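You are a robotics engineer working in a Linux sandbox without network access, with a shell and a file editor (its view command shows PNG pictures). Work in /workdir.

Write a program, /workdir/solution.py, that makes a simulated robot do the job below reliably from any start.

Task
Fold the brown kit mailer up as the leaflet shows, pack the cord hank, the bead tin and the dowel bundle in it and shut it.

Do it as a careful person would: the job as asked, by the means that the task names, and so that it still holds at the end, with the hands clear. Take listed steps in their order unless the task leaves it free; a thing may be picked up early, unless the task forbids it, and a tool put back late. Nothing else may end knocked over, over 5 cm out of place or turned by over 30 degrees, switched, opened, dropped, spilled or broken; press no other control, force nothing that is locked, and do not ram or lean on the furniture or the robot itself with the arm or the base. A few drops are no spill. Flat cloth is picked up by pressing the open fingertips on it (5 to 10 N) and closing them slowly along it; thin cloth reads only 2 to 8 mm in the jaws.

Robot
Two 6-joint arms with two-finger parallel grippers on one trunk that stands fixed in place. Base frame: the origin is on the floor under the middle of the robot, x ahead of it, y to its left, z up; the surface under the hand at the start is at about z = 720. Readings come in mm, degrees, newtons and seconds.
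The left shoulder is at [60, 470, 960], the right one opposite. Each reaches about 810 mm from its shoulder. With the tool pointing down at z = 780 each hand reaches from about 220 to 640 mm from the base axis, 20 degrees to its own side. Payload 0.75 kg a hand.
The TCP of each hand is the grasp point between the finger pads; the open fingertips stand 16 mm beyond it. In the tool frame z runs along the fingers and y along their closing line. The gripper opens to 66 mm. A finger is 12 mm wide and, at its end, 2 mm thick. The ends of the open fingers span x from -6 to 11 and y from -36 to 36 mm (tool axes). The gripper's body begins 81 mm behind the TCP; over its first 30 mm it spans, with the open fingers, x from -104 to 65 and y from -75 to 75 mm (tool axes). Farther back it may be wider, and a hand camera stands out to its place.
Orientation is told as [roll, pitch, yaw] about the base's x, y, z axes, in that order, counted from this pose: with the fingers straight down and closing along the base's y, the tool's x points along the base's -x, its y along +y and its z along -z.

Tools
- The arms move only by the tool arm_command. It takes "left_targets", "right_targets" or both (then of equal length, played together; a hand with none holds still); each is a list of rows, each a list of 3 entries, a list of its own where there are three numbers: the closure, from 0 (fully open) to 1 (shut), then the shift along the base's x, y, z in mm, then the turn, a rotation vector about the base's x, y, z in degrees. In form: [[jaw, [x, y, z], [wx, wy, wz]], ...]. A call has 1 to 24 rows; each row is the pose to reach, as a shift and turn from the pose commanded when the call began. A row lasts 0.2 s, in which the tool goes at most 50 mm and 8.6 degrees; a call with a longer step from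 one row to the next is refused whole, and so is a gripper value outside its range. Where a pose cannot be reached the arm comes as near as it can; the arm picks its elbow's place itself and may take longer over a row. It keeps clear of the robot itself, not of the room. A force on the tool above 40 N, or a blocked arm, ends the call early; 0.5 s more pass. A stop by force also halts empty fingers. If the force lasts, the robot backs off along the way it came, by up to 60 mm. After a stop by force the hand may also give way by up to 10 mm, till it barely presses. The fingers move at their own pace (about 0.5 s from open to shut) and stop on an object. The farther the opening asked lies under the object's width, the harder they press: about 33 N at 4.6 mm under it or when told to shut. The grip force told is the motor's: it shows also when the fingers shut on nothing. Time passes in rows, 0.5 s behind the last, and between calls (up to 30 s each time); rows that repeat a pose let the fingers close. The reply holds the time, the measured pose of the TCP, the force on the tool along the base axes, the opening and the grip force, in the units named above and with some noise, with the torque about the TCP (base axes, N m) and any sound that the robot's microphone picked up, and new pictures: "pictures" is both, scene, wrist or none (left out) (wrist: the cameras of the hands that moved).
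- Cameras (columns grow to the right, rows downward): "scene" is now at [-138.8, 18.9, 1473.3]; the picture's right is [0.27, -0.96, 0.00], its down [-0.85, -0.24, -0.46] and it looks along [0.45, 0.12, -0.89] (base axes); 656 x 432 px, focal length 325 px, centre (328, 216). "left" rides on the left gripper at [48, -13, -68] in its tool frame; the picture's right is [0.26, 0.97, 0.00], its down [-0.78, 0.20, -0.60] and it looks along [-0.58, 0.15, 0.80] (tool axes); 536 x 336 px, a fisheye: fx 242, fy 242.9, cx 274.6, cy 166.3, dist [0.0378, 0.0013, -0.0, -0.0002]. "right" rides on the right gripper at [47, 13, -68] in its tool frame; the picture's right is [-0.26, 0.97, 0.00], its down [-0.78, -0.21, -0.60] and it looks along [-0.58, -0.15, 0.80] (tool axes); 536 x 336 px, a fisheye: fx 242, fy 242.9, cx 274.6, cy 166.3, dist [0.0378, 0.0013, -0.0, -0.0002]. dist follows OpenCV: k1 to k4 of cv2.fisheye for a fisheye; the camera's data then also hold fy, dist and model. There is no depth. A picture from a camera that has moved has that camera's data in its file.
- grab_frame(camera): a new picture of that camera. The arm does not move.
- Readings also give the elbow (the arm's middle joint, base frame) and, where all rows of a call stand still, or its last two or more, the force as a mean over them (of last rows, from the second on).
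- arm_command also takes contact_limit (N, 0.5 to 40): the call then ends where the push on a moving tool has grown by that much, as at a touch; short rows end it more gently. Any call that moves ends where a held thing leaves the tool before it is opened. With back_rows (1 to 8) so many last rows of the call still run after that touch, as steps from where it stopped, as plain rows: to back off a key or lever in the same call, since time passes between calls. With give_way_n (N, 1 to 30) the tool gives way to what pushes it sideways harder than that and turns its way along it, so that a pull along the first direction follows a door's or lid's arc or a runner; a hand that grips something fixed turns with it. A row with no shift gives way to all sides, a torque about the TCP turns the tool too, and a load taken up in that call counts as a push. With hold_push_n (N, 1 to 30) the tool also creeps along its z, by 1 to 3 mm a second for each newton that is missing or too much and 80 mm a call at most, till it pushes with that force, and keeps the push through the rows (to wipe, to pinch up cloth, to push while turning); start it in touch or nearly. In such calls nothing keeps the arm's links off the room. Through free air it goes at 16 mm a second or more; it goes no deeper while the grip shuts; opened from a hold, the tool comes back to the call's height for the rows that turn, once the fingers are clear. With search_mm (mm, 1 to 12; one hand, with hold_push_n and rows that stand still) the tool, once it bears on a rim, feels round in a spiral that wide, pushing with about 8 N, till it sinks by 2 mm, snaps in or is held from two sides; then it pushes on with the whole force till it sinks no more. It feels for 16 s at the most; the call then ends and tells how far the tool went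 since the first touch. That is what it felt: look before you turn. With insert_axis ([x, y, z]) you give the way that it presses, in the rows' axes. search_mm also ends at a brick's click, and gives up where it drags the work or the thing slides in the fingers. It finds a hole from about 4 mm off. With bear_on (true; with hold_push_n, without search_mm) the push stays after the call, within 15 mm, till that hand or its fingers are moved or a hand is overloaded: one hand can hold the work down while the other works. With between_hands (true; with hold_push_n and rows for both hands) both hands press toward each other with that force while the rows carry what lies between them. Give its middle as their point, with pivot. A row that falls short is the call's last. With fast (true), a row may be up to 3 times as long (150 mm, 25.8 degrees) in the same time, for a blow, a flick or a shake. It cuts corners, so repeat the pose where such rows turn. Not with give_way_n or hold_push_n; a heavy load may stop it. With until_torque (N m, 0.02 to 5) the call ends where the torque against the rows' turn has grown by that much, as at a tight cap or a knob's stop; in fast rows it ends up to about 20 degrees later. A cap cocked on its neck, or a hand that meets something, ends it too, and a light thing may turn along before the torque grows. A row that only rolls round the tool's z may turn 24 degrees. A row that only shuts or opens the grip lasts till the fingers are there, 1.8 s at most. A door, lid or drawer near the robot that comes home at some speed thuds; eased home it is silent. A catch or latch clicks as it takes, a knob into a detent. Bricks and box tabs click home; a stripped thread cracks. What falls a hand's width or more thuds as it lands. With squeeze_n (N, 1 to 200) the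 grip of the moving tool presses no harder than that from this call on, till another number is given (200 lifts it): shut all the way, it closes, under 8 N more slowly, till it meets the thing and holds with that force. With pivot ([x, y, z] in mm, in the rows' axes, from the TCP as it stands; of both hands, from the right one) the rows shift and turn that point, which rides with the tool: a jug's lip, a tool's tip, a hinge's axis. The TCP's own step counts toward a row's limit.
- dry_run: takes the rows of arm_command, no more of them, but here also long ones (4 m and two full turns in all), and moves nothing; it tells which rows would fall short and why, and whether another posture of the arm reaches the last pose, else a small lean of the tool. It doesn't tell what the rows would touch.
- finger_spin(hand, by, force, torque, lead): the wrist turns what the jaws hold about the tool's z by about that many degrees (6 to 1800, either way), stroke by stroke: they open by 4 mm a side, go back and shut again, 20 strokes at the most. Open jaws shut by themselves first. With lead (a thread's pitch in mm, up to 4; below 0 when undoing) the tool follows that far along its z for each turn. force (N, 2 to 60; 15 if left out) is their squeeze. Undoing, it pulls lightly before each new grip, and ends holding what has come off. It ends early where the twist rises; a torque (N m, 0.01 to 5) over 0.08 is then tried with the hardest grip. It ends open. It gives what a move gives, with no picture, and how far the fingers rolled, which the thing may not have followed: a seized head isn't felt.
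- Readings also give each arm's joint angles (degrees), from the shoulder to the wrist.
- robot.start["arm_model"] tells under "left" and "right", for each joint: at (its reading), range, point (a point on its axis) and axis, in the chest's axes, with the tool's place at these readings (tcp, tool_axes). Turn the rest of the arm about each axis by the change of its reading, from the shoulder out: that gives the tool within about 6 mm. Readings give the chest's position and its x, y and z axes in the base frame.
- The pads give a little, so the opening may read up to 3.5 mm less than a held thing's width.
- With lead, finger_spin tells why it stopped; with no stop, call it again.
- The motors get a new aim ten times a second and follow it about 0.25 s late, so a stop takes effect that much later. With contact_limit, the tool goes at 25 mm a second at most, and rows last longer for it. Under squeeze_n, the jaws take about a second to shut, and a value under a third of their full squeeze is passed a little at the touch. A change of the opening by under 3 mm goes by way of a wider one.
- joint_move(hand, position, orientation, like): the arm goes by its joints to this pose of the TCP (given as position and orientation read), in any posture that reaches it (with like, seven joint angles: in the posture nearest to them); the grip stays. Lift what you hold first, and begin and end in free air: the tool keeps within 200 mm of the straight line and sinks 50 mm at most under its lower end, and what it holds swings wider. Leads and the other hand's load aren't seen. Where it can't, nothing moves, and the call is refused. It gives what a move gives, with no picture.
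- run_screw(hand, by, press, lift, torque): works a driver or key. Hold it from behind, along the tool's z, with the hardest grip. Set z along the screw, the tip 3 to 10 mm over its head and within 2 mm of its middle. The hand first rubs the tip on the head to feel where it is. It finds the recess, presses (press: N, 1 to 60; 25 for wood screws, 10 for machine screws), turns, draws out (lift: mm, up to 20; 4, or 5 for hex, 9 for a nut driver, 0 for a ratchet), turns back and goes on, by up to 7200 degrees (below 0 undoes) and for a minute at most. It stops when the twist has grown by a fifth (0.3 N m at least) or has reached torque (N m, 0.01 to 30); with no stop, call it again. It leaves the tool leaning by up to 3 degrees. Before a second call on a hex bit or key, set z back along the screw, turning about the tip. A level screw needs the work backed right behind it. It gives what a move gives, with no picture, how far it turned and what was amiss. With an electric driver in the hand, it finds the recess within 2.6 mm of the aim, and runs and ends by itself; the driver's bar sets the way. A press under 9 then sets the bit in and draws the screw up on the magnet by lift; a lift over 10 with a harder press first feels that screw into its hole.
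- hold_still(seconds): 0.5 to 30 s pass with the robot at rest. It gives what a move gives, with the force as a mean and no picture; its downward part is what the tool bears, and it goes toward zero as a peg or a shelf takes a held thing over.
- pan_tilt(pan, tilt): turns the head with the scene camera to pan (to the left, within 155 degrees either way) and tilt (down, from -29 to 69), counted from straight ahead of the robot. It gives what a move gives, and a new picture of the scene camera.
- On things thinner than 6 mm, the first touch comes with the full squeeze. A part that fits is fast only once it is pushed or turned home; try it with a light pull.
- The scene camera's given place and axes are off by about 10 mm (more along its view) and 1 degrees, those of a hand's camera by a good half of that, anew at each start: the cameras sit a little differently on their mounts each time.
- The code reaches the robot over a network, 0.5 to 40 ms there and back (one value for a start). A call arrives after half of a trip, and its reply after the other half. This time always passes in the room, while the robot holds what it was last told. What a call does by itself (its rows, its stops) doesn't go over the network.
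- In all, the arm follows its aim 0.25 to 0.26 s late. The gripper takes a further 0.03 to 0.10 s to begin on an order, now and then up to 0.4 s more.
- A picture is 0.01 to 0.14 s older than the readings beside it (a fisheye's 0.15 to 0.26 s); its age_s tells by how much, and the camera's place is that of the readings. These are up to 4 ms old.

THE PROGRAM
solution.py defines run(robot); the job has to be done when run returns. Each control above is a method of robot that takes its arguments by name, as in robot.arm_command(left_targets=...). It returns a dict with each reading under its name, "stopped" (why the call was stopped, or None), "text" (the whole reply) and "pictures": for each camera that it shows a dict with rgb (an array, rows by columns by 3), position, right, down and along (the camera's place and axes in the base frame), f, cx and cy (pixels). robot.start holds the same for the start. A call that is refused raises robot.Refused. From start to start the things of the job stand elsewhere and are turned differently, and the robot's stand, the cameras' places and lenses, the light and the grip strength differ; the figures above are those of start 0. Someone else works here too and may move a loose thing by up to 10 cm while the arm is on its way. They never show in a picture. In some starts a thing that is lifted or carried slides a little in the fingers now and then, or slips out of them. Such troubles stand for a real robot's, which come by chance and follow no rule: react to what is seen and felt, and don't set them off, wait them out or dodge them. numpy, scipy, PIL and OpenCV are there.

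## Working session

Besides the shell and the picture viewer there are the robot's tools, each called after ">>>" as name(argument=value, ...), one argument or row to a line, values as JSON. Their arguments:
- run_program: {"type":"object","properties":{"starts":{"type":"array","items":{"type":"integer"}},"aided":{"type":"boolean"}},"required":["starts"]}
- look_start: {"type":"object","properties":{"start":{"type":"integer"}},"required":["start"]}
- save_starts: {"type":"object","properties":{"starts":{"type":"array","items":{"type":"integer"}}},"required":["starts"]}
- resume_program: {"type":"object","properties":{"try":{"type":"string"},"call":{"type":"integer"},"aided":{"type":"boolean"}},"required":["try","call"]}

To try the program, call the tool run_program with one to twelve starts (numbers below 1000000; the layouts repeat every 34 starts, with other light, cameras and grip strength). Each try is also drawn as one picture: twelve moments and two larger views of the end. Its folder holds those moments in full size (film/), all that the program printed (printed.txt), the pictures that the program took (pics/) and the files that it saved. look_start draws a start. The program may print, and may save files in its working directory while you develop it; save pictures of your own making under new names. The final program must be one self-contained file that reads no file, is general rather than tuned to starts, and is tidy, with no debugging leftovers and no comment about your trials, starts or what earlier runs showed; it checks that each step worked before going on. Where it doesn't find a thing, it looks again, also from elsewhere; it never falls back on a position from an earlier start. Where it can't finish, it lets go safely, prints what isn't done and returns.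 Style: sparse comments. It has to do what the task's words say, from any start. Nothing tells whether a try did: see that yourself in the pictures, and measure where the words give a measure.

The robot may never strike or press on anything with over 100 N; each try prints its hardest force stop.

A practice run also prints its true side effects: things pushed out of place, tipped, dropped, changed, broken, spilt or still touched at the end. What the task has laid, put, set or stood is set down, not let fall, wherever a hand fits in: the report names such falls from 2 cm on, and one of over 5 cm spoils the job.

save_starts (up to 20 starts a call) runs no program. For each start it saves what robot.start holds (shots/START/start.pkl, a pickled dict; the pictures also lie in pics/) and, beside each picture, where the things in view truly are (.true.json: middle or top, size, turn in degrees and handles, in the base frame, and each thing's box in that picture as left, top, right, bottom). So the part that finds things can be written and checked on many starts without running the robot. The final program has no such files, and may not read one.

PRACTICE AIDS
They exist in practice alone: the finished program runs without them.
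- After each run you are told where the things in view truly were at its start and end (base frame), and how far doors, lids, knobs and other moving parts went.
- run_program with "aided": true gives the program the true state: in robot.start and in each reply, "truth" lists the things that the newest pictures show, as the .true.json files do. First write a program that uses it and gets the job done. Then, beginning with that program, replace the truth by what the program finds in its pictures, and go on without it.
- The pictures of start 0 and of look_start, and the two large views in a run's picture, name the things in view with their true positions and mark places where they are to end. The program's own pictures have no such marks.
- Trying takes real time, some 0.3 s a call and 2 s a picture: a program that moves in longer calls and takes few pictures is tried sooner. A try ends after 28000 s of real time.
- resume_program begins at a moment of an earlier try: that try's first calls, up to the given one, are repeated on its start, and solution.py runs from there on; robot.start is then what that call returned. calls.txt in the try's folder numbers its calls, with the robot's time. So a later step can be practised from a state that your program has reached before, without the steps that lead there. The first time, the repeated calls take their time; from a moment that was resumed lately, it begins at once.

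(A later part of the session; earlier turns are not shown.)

```bash
cd /workdir && cat src/a_geom.py src/b_view.py
```

```text
"""Folds a roll-end mailer, packs three things in it and shuts it. Lengths in mm, angles in degrees."""
import re
from collections import namedtuple
from contextlib import suppress

import cv2
import numpy as np
from scipy.optimize import least_squares
from scipy.spatial import cKDTree
from scipy.spatial.transform import Rotation

SIDE = {'left': 1, 'right': -1}
OTHER = {'left': 'right', 'right': 'left'}
DOWN = np.diag([-1., 1., -1.])
UP = np.array([0., 0., 1.])
TABLE = 720.
CARD = 2.8


class Trouble(Exception):
    pass


# ---------------------------------------------------------------- geometry

def vec(*a):
    return np.array(a, float)


def unit(v):
    v = np.asarray(v, float)
    return v / np.linalg.norm(v, axis=-1, keepdims=True)


def turn(w):
    return cv2.Rodrigues(np.radians(np.asarray(w, float)))[0]


def turn_of(R):
    return Rotation.from_matrix(R).as_rotvec(degrees=True)


def rx(a):
    return turn([a, 0, 0])


def ry(a):
    return turn([0, a, 0])


def rz(a):
    return turn([0, 0, a])


def sin(a):
    return np.sin(np.radians(a))


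def cos(a):
    return np.cos(np.radians(a))


def atan2(y, x):
    return np.degrees(np.arctan2(y, x))


def wrap(a, period=360):
    return (a + period / 2) % period - period / 2


# ---------------------------------------------------------------- arms

JOINT_LOW = vec(-175, -104, 2, -175, 8, -175)
JOINT_HIGH = vec(175, 70, 178, 175, 126, 175)
STIFFNESS = vec(1., 4.6, 4., .9, 3., .2)  # N m per degree
TIP = vec(3.5, 0, 15.6)

# A waypoint: the point between the fingertips, the tool's axes, the opening and a force to exert there.
Way = namedtuple('Way', 'p R jaw push', defaults=(None, np.zeros(3)))


def shoulder(hand):
    return vec(60, 470 * SIDE[hand], 960)


def forward(hand, q):
    s = SIDE[hand]
    R = rz(-s * q[0]) @ ry(q[1])
    p = shoulder(hand) + R @ vec(60, 0, 300)
    R = R @ ry(q[2])
    p = p + 300 * R[:, 2]
    R = R @ rz(-s * q[3]) @ ry(q[4]) @ rz(-s * q[5])
    return p + 200 * R[:, 2], R


def inverse(hand, p, R):
    s = SIDE[hand]
    w = p - 200 * R[:, 2] - shoulder(hand)
    upper, flat, d = np.hypot(60, 300), np.hypot(w[0], w[1]), np.linalg.norm(w)
    heading, rise = atan2(w[1], w[0]), atan2(flat, w[2])
    q1 = rise - np.degrees(np.arccos(min(1, (upper ** 2 + d * d - 9e4) / (2 * upper * d)))) - 11.31
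    fore = rise + np.degrees(np.arccos(min(1, (9e4 + d * d - upper ** 2) / (600 * d))))
    M = (rz(heading) @ ry(fore)).T @ R
    return vec(-s * heading, q1, fore - q1, -s * atan2(M[1, 2], M[0, 2]),
               np.degrees(np.arccos(np.clip(M[2, 2], -1, 1))), -s * atan2(M[2, 1], -M[2, 0]))


def slack(q):
    """How far the joints sag under the arm's weight, and how far friction holds them back."""
    elbow = sin(q[1] + q[2])
    load = .6 * sin(q[1] + 11) + .4 * elbow
    return vec(0, 1.55 * load, .15 + .23 * elbow, 0, 0, 0), vec(.12, .24 + .78 * load, .28 + .13 * elbow, .17, .16, .2)


def read_pose(reply, hand):
    R = Rotation.from_euler('xyz', reply[hand + '_orientation'], degrees=True).as_matrix() @ DOWN
    return np.array(reply[hand + '_position'], float), R


def camera_pose(picture):
    axes = np.array([picture['right'], picture['down'], picture['along']], float).T
    return np.array(picture['position'], float), Rotation.from_matrix(axes).as_matrix()


def subdivide(last, waypoints, step, swing):
    """Rows of waypoints, one for each hand, no longer than step and swing."""
    rows = []
    for points in waypoints:
        points = [b._replace(jaw=a.jaw) if b.jaw is None else b for a, b in zip(last, points)]
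        legs = [(a, b, turn_of(b.R @ a.R.T)) for a, b in zip(last, points)]
        n = int(np.ceil(max(max(np.linalg.norm(b.p - a.p) / step, np.linalg.norm(w) / swing, 1) for a, b, w in legs) - 1e-3))
        rows += [[Way(a.p + (b.p - a.p) * f, turn(w * f) @ a.R, a.jaw + (b.jaw - a.jaw) * f, a.push + (b.push - a.push) * f)
                  for a, b, w in legs] for f in np.arange(1, n + 1) / n]
        last = points
    return rows


class Arm:
    """One arm in true coordinates: undoes the joints' offsets, sag and friction."""

    def __init__(self, name, reply):
        self.name, self.side = name, SIDE[name]
        self.offset, self.mount = np.zeros(6), np.zeros(6)
        self.take(reply)
        self.start_afresh()
        self.jaw = self.gap
        (p, R), (camera_p, camera_R) = read_pose(reply, name), camera_pose(reply['pictures'][name])
        self.seat = R.T @ (camera_p - p), R.T @ camera_R

    def take(self, reply):
        self.q = inverse(self.name, *read_pose(reply, self.name))
        self.gap = float(reply[self.name + '_finger_gap'])
        self.force = np.array(reply.get(self.name + '_mean force', reply[self.name + '_contact_force']), float)

    def at_ease(self):
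        """The command that holds the arm where it is."""
        return forward(self.name, self.q - slack(self.q)[0])

    def start_afresh(self):
        self.sent, self.aim, self.strained = self.at_ease(), self.q.copy(), self.q.copy()
        self.lead, self.drift, self.push = np.zeros(6), np.zeros(3), np.zeros(3)

    def pose(self, q=None):
        """The point between the fingertips and the tool's axes."""
        p, R = forward(self.name, (self.q if q is None else q) + self.offset)
        return p + R @ TIP, R

    def joints(self, tip, R):
        return inverse(self.name, tip - R @ TIP, R) - self.offset

    def margin(self, tip, R):
        q = self.joints(tip, R)
        return min((q - JOINT_LOW).min(), (JOINT_HIGH - q).min())

    def jacobian(self, q):
        tip = self.pose(q)[0]
        return np.array([self.pose(q + step)[0] - tip for step in np.eye(6) * .01]) * 100

    def command(self, q, push):
        strained = q + (np.degrees(self.jacobian(q) @ push / 1000) / STIFFNESS if push.any() else 0)
        self.lead = np.clip(self.lead + (strained - self.strained) / .12, -1, 1)
        self.aim, self.strained, self.push = q, strained, push
        sag, friction = slack(q)
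        p, R = forward(self.name, strained - sag + friction * self.lead)
        return p + self.drift, R

    def miss(self):
        return self.pose(self.aim)[0] - self.pose()[0]

    def here(self):
        return Way(*self.pose(self.aim), self.jaw, self.push)

    def sweep(self, ways):
        """Joint by joint from pose to pose, so that the wrist unwinds the way that its range allows."""
        stops, path = [self.aim] + [self.joints(w.p, w.R) for w in ways], []
        for a, b, way in zip(stops, stops[1:], ways):
            n = int((np.abs(b - a) / (5, 5, 5, 7.5, 7.5, 7.5)).max()) + 1
            path += [Way(*self.pose(a + (b - a) * f), way.jaw) for f in np.arange(1, n + 1) / n]
        return path


class Hands:
    def __init__(self, robot):
        self.robot, self.reply, self.heard, self.carrying = robot, robot.start, '', None
        self.arms = {h: Arm(h, robot.start) for h in SIDE}

    def __getitem__(self, hand):
        return self.arms[hand]

    def take(self, reply):
        self.reply = reply
        self.heard += ' '.join(line for line in reply['text'].split('\n') if line.startswith('heard'))
        for arm in self.arms.values():
            arm.take(reply)
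        return reply

    def move(self, paths, step=38., swing=7., rest=0, free=0., pictures='none', **options):
        """paths: hand -> waypoints, as many for each hand. free: nothing is touched; this share of the miss is learnt."""
        arms = [self[h] for h in paths]
        dense = subdivide([a.here() for a in arms], zip(*paths.values()), step, swing)
        dense += [dense[-1]] * rest
        for i, arm in enumerate(arms):
            if min(arm.margin(*points[i][:2]) for points in dense) < min(0, arm.margin(*arm.here()[:2]) - 1):
                raise Trouble("a place is out of the %s hand's reach" % arm.name)
        rows = [[Way(*a.command(a.joints(w.p, w.R), w.push), w.jaw) for a, w in zip(arms, points)] for points in dense]
        self.send(arms, subdivide([Way(*a.sent, a.jaw) for a in arms], rows, 49.5, 8.5), pictures, options)
        for arm in arms if free else ():
            arm.drift = arm.drift + free * np.clip(arm.miss(), -5, 5)

    def send(self, arms, rows, pictures, options):
        while rows:
            size = int(np.ceil(len(rows) / np.ceil(len(rows) / 24)))
            part = list(zip(*rows[:size]))
            targets = {a.name + '_targets': [[float(np.clip(1 - jaw / 66, 0, 1)), (p - a.sent[0]).tolist(),
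                                              turn_of(R @ a.sent[1].T).tolist()] for p, R, jaw, _ in mine]
                       for a, mine in zip(arms, part)}
            reply = self.take(self.robot.arm_command(**targets, pictures='none' if rows[size:] else pictures, **options))
            for arm, mine in zip(arms, part):
                arm.sent, arm.jaw = mine[-1][:2], mine[-1][2]
            stop = reply['stopped'] or ''
            if 'left the tool' in stop and not self.carrying:
                # A flap slid off the fingers. The stop has eased both hands, so both take up their aims again.
                idle = [a for a in self.arms.values() if a not in arms]
                rows = rows[int(re.search(r'row (\d+)', stop)[1]):] or rows[-1:]
                rows, arms = [row + [Way(*a.sent, a.jaw) for a in idle] for row in rows], arms + idle
                for arm in arms:
                    arm.sent = arm.at_ease()
                rows = subdivide([Way(*a.sent, w.jaw) for a, w in zip(arms, rows[0])], rows, 49.5, 8.5)
            elif stop or 'out of reach' in reply['text']:
                for arm in self.arms.values() if stop else arms:
                    arm.start_afresh()
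                raise Trouble(stop or 'an arm fell short')
            else:
                rows = rows[size:]

    def go(self, hand, *waypoints, **options):
        self.move({hand: waypoints}, **options)

    def reach(self, hand, *waypoints):
        """Through free air, and on till the hand has come to rest on its aim."""
        self.go(hand, *waypoints, step=25, free=.7)
        arm = self[hand]
        for _ in range(2):
            if np.linalg.norm(arm.miss()) > 2.5:
                arm.strained = arm.joints(arm.pose()[0], arm.here().R)
                self.go(hand, arm.here(), free=.4)

    def wait(self, seconds):
        self.take(self.robot.hold_still(seconds=seconds))

    def look(self, camera):
        return View(self.robot.grab_frame(camera=camera)['pictures'][camera], self.arms.get(camera))


# ---------------------------------------------------------------- pictures

def sample(image, px):
    px = np.asarray(px, np.float32)
    return cv2.remap(image, px[..., 0], px[..., 1], cv2.INTER_LINEAR, borderMode=cv2.BORDER_REPLICATE)


class View:
    def __init__(self, picture, arm=None):
        self.data, self.arm = picture, arm
        self.rgb = cv2.GaussianBlur(np.asarray(picture['rgb'], np.float32), (0, 0), .6)
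        self.red = np.ascontiguousarray(self.rgb[..., 0])
        self.brown = self.rgb @ np.float32([1, -.75, -.25])
        self.p, self.R = camera_pose(picture)
        if arm:
            self.seat, self.gap = arm.seat, arm.gap
            R = self.R @ arm.seat[1].T
            self.q = inverse(arm.name, self.p - R @ arm.seat[0], R)
            self.p, self.R = self.placed(arm.offset, arm.mount)

    def seated(self, mount):
        return self.seat[0] + mount[3:], turn(mount[:3]) @ self.seat[1]

    def placed(self, offset, mount):
        p, R = forward(self.arm.name, self.q + offset)
        seat_p, seat_R = self.seated(mount)
        return p + R @ seat_p, R @ seat_R

    def project(self, points, pose=None):
        p, R = pose or (self.p, self.R)
        X, c = (points - p) @ R, self.data
        if 'dist' in c:
            r = np.maximum(np.hypot(X[..., 0], X[..., 1]), 1e-9)
            t, k = np.arctan2(r, X[..., 2]), c['dist']
            t2 = t * t
            scale = t * (1 + t2 * (k[0] + t2 * (k[1] + t2 * (k[2] + t2 * k[3])))) / r
        else:
            scale = 1 / np.maximum(X[..., 2], 1e-6)
        return np.stack([c['f'] * scale * X[..., 0] + c['cx'], c.get('fy', c['f']) * scale * X[..., 1] + c['cy']], -1)

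    def inside(self, px, border=4):
        h, w = self.red.shape
        ok = (px[..., 0] > border) & (px[..., 0] < w - 1 - border) & (px[..., 1] > border) & (px[..., 1] < h - 1 - border)
        if 'dist' in self.data:
            ok &= np.hypot(px[..., 0] - self.data['cx'], px[..., 1] - self.data['cy']) < 262
        return ok

    def prepare(self, hands):
        """Warmth and brightness for finding the card's edges, and a mask of what the robot hides."""
        r, g, b = np.log(self.rgb + 6).transpose(2, 0, 1)
        self.colours = np.dstack([r - .4 * g - .6 * b, (r + g) / 2])
        self.tones = np.dstack([np.clip(self.colours[..., 0], .02, .27), self.colours[..., 1]])
        self.true_pose, self.give = (self.p, self.R), np.zeros(6)
        self.hidden = np.zeros(r.shape, np.uint8)
        for arm in [self.arm] if self.arm else hands.arms.values():
            p, R = arm.pose()
            finger = FINGER_POINTS + (0, arm.gap / 2, 0)
            if self.arm:
                parts = [self.project(part, self.seated(arm.mount)) for part in (finger[finger[:, 2] > -50], finger[finger[:, 2] > -50] * (1, -1, 1))]
            else:
                parts = [self.project(p + (part - TIP) @ R.T) for part in (finger, finger * (1, -1, 1), BODY_POINTS)]
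            for px in parts:
                cv2.fillConvexPoly(self.hidden, cv2.convexHull(np.int32(px)), 1)
        if not self.arm:
            cv2.fillConvexPoly(self.hidden, np.int32(self.project(np.array([(160, 600, 885), (160, -600, 885), (-100, -600, 885), (-100, 600, 885)]))), 1)
        self.hidden = cv2.dilate(self.hidden, np.ones((9, 9) if self.arm else (3, 3)))
        return self

    def open(self, px):
        return self.inside(px) & (sample(self.hidden, px.reshape(-1, *px.shape[-2:])).reshape(px.shape[:-1]) == 0)

    def plan(self, xs, ys, z):
        """The picture laid flat on a level plane, and where it shows that plane."""
        X, Y = np.meshgrid(xs, ys, indexing='ij')
        px = self.project(np.stack([X, Y, np.full_like(X, z)], -1))
        return sample(self.rgb, px), self.inside(px)

    def across(self, points, along, outward, pose=None):
        """Pixels of edge points and their outward normals in the picture."""
        px = self.project(points, pose)
        t = self.project(points + .5 * along, pose) - px
        n = unit(np.stack([t[:, 1], -t[:, 0]], 1) + 1e-12)
        return px, n * np.sign(((self.project(points + .5 * outward, pose) - px) * n).sum(1))[:, None]


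def steps(image, px, n, reach):
    """How much the picture falls outward, every half pixel within reach."""
    s = np.arange(-reach - 1, reach + 1.01, .5)
    line = sample(image, px[:, None] + s[None, :, None] * n[:, None])
    return s[2:-2], line[:, :-4] - line[:, 4:], line[:, :-4]


def peaks(s, score):
    k, i = np.clip(score.argmax(1), 1, len(s) - 2), np.arange(len(score))
    a, b, c = score[i, k - 1], score[i, k], score[i, k + 1]
    return s[k] + .5 * np.clip(.5 * (a - c) / np.minimum(a - 2 * b + c, -1e-6), -1, 1), (i, k)


def card_map(rgb, seen):
    """1 on card, -1 on the table, 0 where it is neither."""
    tint = (rgb @ np.float32([1, -.75, -.25])) / (rgb.mean(-1) + 12)
    bright = rgb[..., 0] > .4 * np.percentile(rgb[..., 0][seen & (tint > .05)], 75) if (seen & (tint > .05)).any() else seen
    return np.float32(((tint > .05) & (tint < .5) & bright) * 1. - ((tint < -.03) & (rgb[..., 1] > .95 * rgb[..., 2]))) * seen
```

```bash
cd /workdir && cat src/d_bench.py && cat src/c_things.py
```

```text
# ---------------------------------------------------------------- getting about

OUT = vec(0, 1, 0)
DECK, TRUNK = (168., 880.), 132.  # the robot itself: front edge and top of its deck, front of its trunk


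def attitude(side, lean=0., pitch=0., roll=0.):
    """Tool axes in the box frame. lean: fingers toward the box's middle; pitch: fingers toward the lid."""
    return rx(-side * lean) @ ry(-pitch) @ rz(-side * roll) @ DOWN


def shifted(way, by, jaw=None):
    return Way(way.p + by, way.R, way.jaw if jaw is None else jaw)


class Bench:
    """The two hands, what is known of the mailer and the things, and ways to move among them."""

    def __init__(self, robot):
        self.robot, self.hands = robot, Hands(robot)
        self.box, self.angles, self.places = None, dict.fromkeys(PANELS, 0.), {}
        self.seen, self.fixed = dict(self.angles), {}
        self.far, self.scene_pose, self.pin, self.latched = 600., None, None, set()

    def pose(self, hand, at, lean=0., pitch=0., roll=0., jaw=0., push=(0, 0, 0), finger=None):
        """A waypoint from box coordinates whose y counts toward that hand's side.
        finger: a direction; the fingertip that lies that way goes to the place, not the point between them."""
        flip = vec(1, SIDE[hand], 1)
        at, R = flip * at, attitude(SIDE[hand], lean, pitch, roll)
        if finger is not None:
            at = at - R[:, 1] * np.sign(R[:, 1] @ (flip * finger)) * jaw / 2
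        return Way(self.box(at), self.box.R @ R, jaw, self.box.R @ (flip * push))

    def tip(self, hand, finger=None):
        """Where the hand is, in the terms of pose."""
        arm, flip = self.hands[hand], vec(1, SIDE[hand], 1)
        p, R = arm.pose()
        if finger is not None:
            p = p + R[:, 1] * np.sign(R[:, 1] @ self.box.R @ (flip * finger)) * arm.jaw / 2
        return self.box.local(p) * flip

    def station(self, hand):
        return self.pose(hand, (-75, 143, 177), 35, 0, 30, 66)

    def obstacles(self, hand, *others):
        ways = [self.hands[OTHER[hand]].here(), *others]
        return cKDTree(np.vstack([card_points(self.box, self.angles)] + [hand_points(w) for w in ways]))

    def room(self, ways, obstacles, floor=0., load=None):
        """How near the hand comes to the obstacles, the robot, the floor and what stands behind the work."""
        points = np.vstack([hand_points(w, load) for w in ways])
        x, z = points[:, 0], points[:, 2]
        robot = np.minimum(np.hypot(np.maximum(x - DECK[0], 0), np.maximum(z - DECK[1], 0)), x - TRUNK) - 8
        return min(obstacles.query(points, distance_upper_bound=30)[0].min(), robot.min(), 30,
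                   z.min() - TABLE - floor, (self.far + 15 + .7 * (z - TABLE) - x).min())

    def route(self, hand, goal, others):
        arm = self.hands[hand]
        if arm.margin(goal.p, goal.R) < 0:
            raise Trouble("a place is out of the %s hand's reach" % hand)
        here, obstacles = arm.here(), self.obstacles(hand, *others)
        load = SIZES.get(self.hands.carrying) if arm.jaw < 1 else None

        def room(ways):
            return self.room(ways, obstacles, 15, load)

        def raised(way, by):
            return shifted(way, by * unit(UP - way.R[:, 2]), way.jaw)

        aside = Way(*self.pose(hand, (-30, 250, 170), 15)[:2], goal.jaw)
        wanted, best = min(16, room([here]) - 1, room([goal]) - 1), (-np.inf, None)
        for vias in ([], [raised(here, 50)], [raised(goal, 50)], [raised(here, 70), raised(goal, 70)],
                     [raised(here, 50), aside._replace(R=here.R), aside._replace(R=goal.R), raised(goal, 50)],
                     [raised(here, 70), aside, raised(goal, 70)]):
            if all(arm.margin(w.p, w.R) > 1 for w in vias):
                path = arm.sweep(vias + [goal])
                best = max(best, (room(path), path), key=lambda option: option[0])
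                if best[0] >= wanted:
                    break
        return best[1]

    def travel(self, goals, **options):
        paths = {h: self.route(h, w, [v for k, v in goals.items() if k != h]) for h, w in goals.items()}
        n = max(map(len, paths.values()))
        self.hands.move({h: p + p[-1:] * (n - len(p)) for h, p in paths.items()}, step=48, swing=8.4, free=.3, **options)

    def hold(self, hand, at, lean, pitch=0., roll=0., force=15., high=32., also=None):
        """Pins the card to the table with the shut fingertips. also: where the other hand goes meanwhile."""
        def over(z, push=0.):
            return self.pose(hand, (*at, z), lean, pitch, roll, push=(0, 0, -push))
        self.travel({hand: over(high), **({OTHER[hand]: also} if also else {})})
        self.hands.go(hand, over(10), free=.6)
        self.hands.go(hand, over(3), over(3, force), step=4)
        self.pin = hand, self.hands[hand].pose()[0]

    def press_card(self, goal, force=7.):
        """Sets both hands on the card, at spots that they can still reach with the mailer at the goal."""
        hands, spots = self.hands, {}
        choices = [(0, 165), (30, 135)] + ([(85, 112), (170, 105)] if self.angles['back'] < 10 else [])
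        for h in SIDE:
            def ease(spot):
                ways = [Way(box(spot[0], spot[1] * SIDE[h], 3), box.R @ DOWN, 0) for box in (self.box, goal)]
                return min(min(hands[h].margin(w.p, w.R), (w.p[0] - 255) / 2, 8) for w in ways) + spot[1] / 100
            spots[h] = max(choices, key=ease)

        def over(h, z, force=0.):
            return self.pose(h, (*spots[h], z), push=-force * UP)

        self.travel({h: over(h, 45) for h in SIDE})
        hands.move({h: [over(h, 14)] for h in SIDE}, free=.6)
        hands.move({h: [over(h, 4), over(h, 4, 4)] for h in SIDE}, step=4)
        for _ in range(2):
            hands.move({h: [over(h, self.tip(h)[2], force)] for h in SIDE})

    def leave_card(self):
        ends = {h: Way(*self.hands[h].pose(), 0) for h in SIDE}
        self.hands.move({h: [w._replace(push=self.hands[h].push), w, shifted(w, 30 * UP)] for h, w in ends.items()}, step=12)

    def follow(self):
        """The pinning fingertips stick to the card, so they tell how far it has slid."""
        hand, was = self.pin
        self.pin = hand, self.hands[hand].pose()[0]
        self.box = Frame(*(self.box.origin + self.pin[1] - was)[:2], self.box.yaw)

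    def unpin(self, by=(0, 20, 30)):
        (hand, _), self.pin = self.pin, None
        self.lift(hand, by)

    def lift(self, hand, by, jaw=None):
        way = shifted(self.hands[hand].here(), 0)
        self.hands.go(hand, way, shifted(way, self.box.R @ (vec(1, SIDE[hand], 1) * by), jaw), step=20)

    def withdraw(self):
        """Lets go of everything and draws the hands back along their fingers, the pinning hand last."""
        order = sorted(SIDE, key=lambda hand: bool(self.pin) and self.pin[0] == hand)
        self.hands.carrying = self.pin = None
        for hand in order:
            arm = self.hands[hand]
            way = Way(*arm.pose(), min(66, arm.gap + 22) if arm.gap > 1.5 else 0)
            for back in (70 * unit(.4 * UP - way.R[:, 2]), 50 * UP + 20 * self.box.R[:, 0], 20 * UP):
                try:
                    self.hands.go(hand, way, way, shifted(way, back), step=20, squeeze_n=33)
                    break
                except Trouble:
                    way = Way(*arm.pose(), way.jaw)

    # ------------------------------------------------------------ looking

    def look_down(self):
        view = self.hands.look('scene')
        view.p, view.R = self.scene_pose
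        return view.prepare(self.hands)

    def views(self, goals):
        self.travel(goals, rest=1, pictures='wrist')
        return [View(self.hands.reply['pictures'][h], self.hands[h]).prepare(self.hands) for h in goals]

    def observe(self, *changed):
        """Finds the mailer anew, and the angles of the panels that may have changed."""
        for higher, needed in ((0, .62), (45, .58), (0, .5)):
            views = self.views({h: shifted(self.station(h), higher * UP) for h in SIDE}) + [self.look_down()]
            self.box, self.angles = self.fit(views, changed)
            if self.share > needed:
                return views
        raise Trouble('the mailer is not to be made out')

    def fit(self, views, changed):
        guesses = [self.angles, self.seen] if surprise(self.seen, self.angles) > .6 else [self.angles]
        if self.angles['lid'] > 80:
            guesses += [dict(self.angles, lid=lid, tuck=177 - lid) for lid in (78, 66)]
        shape = find_shape(views, self.box, guesses, changed)
        self.share, self.seen = shape.share, dict(shape.angles, **self.fixed)
        return shape.box, dict(self.seen)

    def find_blank(self):
        self.hands.move({h: [Way(vec(330, 330 * SIDE[h], 950), DOWN, 66)] for h in SIDE}, free=.6)
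        for pan, tilt in ((0, 58), (15, 64), (-15, 52), (0, 68)):
            view = View(self.hands.take(self.robot.pan_tilt(pan=pan, tilt=tilt))['pictures']['scene'])
            score, self.box, _ = search_blank(view, (330, 0), 280, np.arange(-60, 61, 3))
            if score > .4:
                return view
        raise Trouble('the flat mailer is not to be seen')

    def calibrate(self):
        """The blank serves as the pattern for setting both arms and all cameras in one frame."""
        scene, views, matches = self.find_blank(), {h: [] for h in SIDE}, []
        for at, *angles in (((0, 130, 150), 30, -10, 0), ((-10, 125, 90), 50, 0, 0), ((40, 130, 120), 15, 0, 90),
                            ((100, 120, 130), 20, 10, 120), ((10, 170, 70), 25, 20, 70), ((-20, 110, 110), 10, -15, 30),
                            ((-30, 143, 177), 35, 0, 30)):
            goals = {}
            for h in SIDE:
                for out in range(0, 200, 15):
                    tip, R = self.pose(h, at, *angles)[:2]
                    way = Way(tip + out * unit(vec(-.3, SIDE[h], 0)), R, 66)
                    way.p[0] += max(0, DECK[0] + 15 - hand_points(way)[:, 0].min())
                    if self.hands[h].margin(way.p, R) > 6:
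                        goals[h] = way
                        break
            try:
                seen = self.views(goals) if goals else ()
            except Trouble:
                continue
            for view in seen:
                views[view.arm.name].append(view)
                matches.append((view, match_blank(view, self.box)))
        matches = [m for m in matches if m[1]]
        if min(sum(view.arm.name == h for view, _ in matches) for h in SIDE) < 3:
            raise Trouble("the hands' cameras do not make out the blank")
        seen, fingers = self.box, [match_fingers(views[h]) for h in SIDE]
        self.box, misses = solve_calibration(self.hands, seen, matches, fingers)
        if np.sort(misses)[-2] > 4:
            raise Trouble('the pictures of the blank do not agree')
        self.press_card(self.box)
        touches = [(h, self.hands[h].q) for h in SIDE]
        self.leave_card()
        self.box = solve_calibration(self.hands, seen, matches, fingers, touches)[0]
        back = self.box.R @ seen.R.T
        self.scene_pose = fit_camera(scene, self.box, (self.box.origin + back @ (scene.p - seen.origin), back @ scene.R), (5, 3, 3))[0]
        self.far = max(580, self.box(np.c_[OUTLINE, OUTLINE[:, 0] * 0])[:, 0].max())


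# ---------------------------------------------------------------- the things in pictures

# corner: radius of the outline's corners; band: width of the paper band; level: the height at which the outline shows;
# warmth: the range of the thing's own; contrast: how warmth and brightness count at its outline.
Looks = namedtuple('Looks', 'corner band level warmth contrast')
LOOKS = {'bead tin': Looks(22, 0, 20, (-2, .02), (-5, 4)), 'cord hank': Looks(14, 23, 15, (.42, 2), (4, 0)),
         'dowel bundle': Looks(2, 32, 12, (.14, .62), (4, 2))}


def features(name):
    """Groups of edge points (place, outward direction, contrast), all of which a match needs."""
    (length, width, _), looks = SIZES[name], LOOKS[name]
    if not looks.band:
        rim = [vec(cos(t), sin(t)) for t in range(0, 360, 18)]
        return [[(looks.corner * out, out, looks.contrast) for out in rim[k:k + 5]] for k in range(0, 20, 5)]
    a, b = length / 2 - looks.corner, width / 2 - looks.corner
    end = [(vec(a, b * np.sign(t)) + looks.corner * vec(cos(t), sin(t)), vec(cos(t), sin(t)))
           for t in ((0,) if b > looks.corner else range(-75, 76, 30))]
    end += [(vec(x, s * width / 2), vec(0, s)) for x in np.arange(looks.band / 2 + 6, a, 9) for s in (1, -1)]
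    return ([[(s * at, s * out, looks.contrast) for at, out in end] for s in (1, -1)] +
            [[(vec(s * looks.band / 2, y * width), vec(-s, 0), (3, -2)) for y in (-.27, 0, .27)] for s in (1, -1)])


def match_thing(views, name, xs, ys, yaws):
    """For each turn and place, how like the thing the pictures are there, from 0 to 1."""
    cell, looks, groups = xs[1] - xs[0], LOOKS[name], features(name)
    m, apart = int(SIZES[name][0] / 2 / cell) + 6, 1.5 * cell + 1.5
    X, Y = np.meshgrid(*(a[0] + cell * np.arange(-m, len(a) + m) for a in (xs, ys)), indexing='ij')
    points = np.stack([X, Y, np.full_like(X, TABLE + looks.level)], -1)
    total, weights = np.zeros((2, len(groups), len(yaws), len(xs), len(ys)), np.float32)

    def at(image, offset):
        i, j = m + np.int32(np.round(offset / cell))
        return image[i:i + len(xs), j:j + len(ys)]

    for view in views:
        px, away = view.project(points), view.p - points
        warmth, light = cv2.split(cv2.GaussianBlur(sample(view.colours, px), (0, 0), .4 + .7 / cell))
        sharp = np.float32(view.open(px) * np.minimum(1, view.data['f'] * away[..., 2] / (away ** 2).sum(-1)))
        own = np.clip(.5 + np.minimum(warmth - looks.warmth[0], looks.warmth[1] - warmth) / .12, 0, 1)
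        for k, yaw in enumerate(yaws if sharp.any() else ()):
            R = rz(yaw)[:2, :2]
            for g, group in enumerate(groups):
                for place, out, (by_warmth, by_light) in group:
                    inner, outer = R @ (place - apart * out), R @ (place + apart * out)
                    fall = by_warmth * (at(warmth, inner) - at(warmth, outer)) + by_light * (at(light, inner) - at(light, outer))
                    weight = np.minimum(at(sharp, inner), at(sharp, outer)) / len(group)
                    total[g, k] += weight * np.tanh(fall) * at(own, inner)
                    weights[g, k] += weight
    return np.clip((total + .01) / (weights + .04), .02, 1).prod(0) ** (1 / len(groups))


def find_thing(views, name, low, high):
    """The best match for a thing within a rectangle of the table: how good it is, and its place."""
    def best(xs, ys, yaws):
        score = match_thing(views, name, xs, ys, yaws)
        return score, np.stack(np.meshgrid(yaws, xs, ys, indexing='ij'), -1)[..., [1, 2, 0]]

    turns = LOOKS[name].band > 0
    score, places = best(*(np.arange(a, b, 3.) for a, b in zip(low, high)), np.arange(0, 180, 10) if turns else [0])
    (x, y, yaw), near = places[score == score.max()][0], np.arange(-8, 8.1, 1.)
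    fine, places = best(x + near, y + near, yaw + 1.5 * near if turns else [0])
    return score.max(), Frame(*np.average(places.reshape(-1, 3), 0, np.exp((fine - fine.max()) / .015).ravel()))


def find_clutter(views, low, high):
    """Points of the table where something stands or lies, or where the table ends."""
    X, Y = np.meshgrid(*(np.arange(a, b, 4.) for a, b in zip(low, high)), indexing='ij')
    odd, bare, seen = np.zeros((3, *X.shape), bool)
    for view in views:
        px = view.project(np.stack([X, Y, np.full_like(X, TABLE + 6)], -1))
        r, g, b = np.log(sample(view.rgb, px) + 6).transpose(2, 0, 1)
        green, shown = g - (r + b) / 2, view.open(px)
        cord = cv2.morphologyEx(green, cv2.MORPH_TOPHAT, np.ones((5, 5))) > .11
        odd |= shown & ((r - .4 * g - .6 * b > .24) | cord & (g > 4.2))
        bare |= shown & ((g - r > .07) | (g > 5))
        seen |= shown
    taken = odd | seen & ~bare
    return np.c_[X[taken], Y[taken], np.full(taken.sum(), TABLE)]
```

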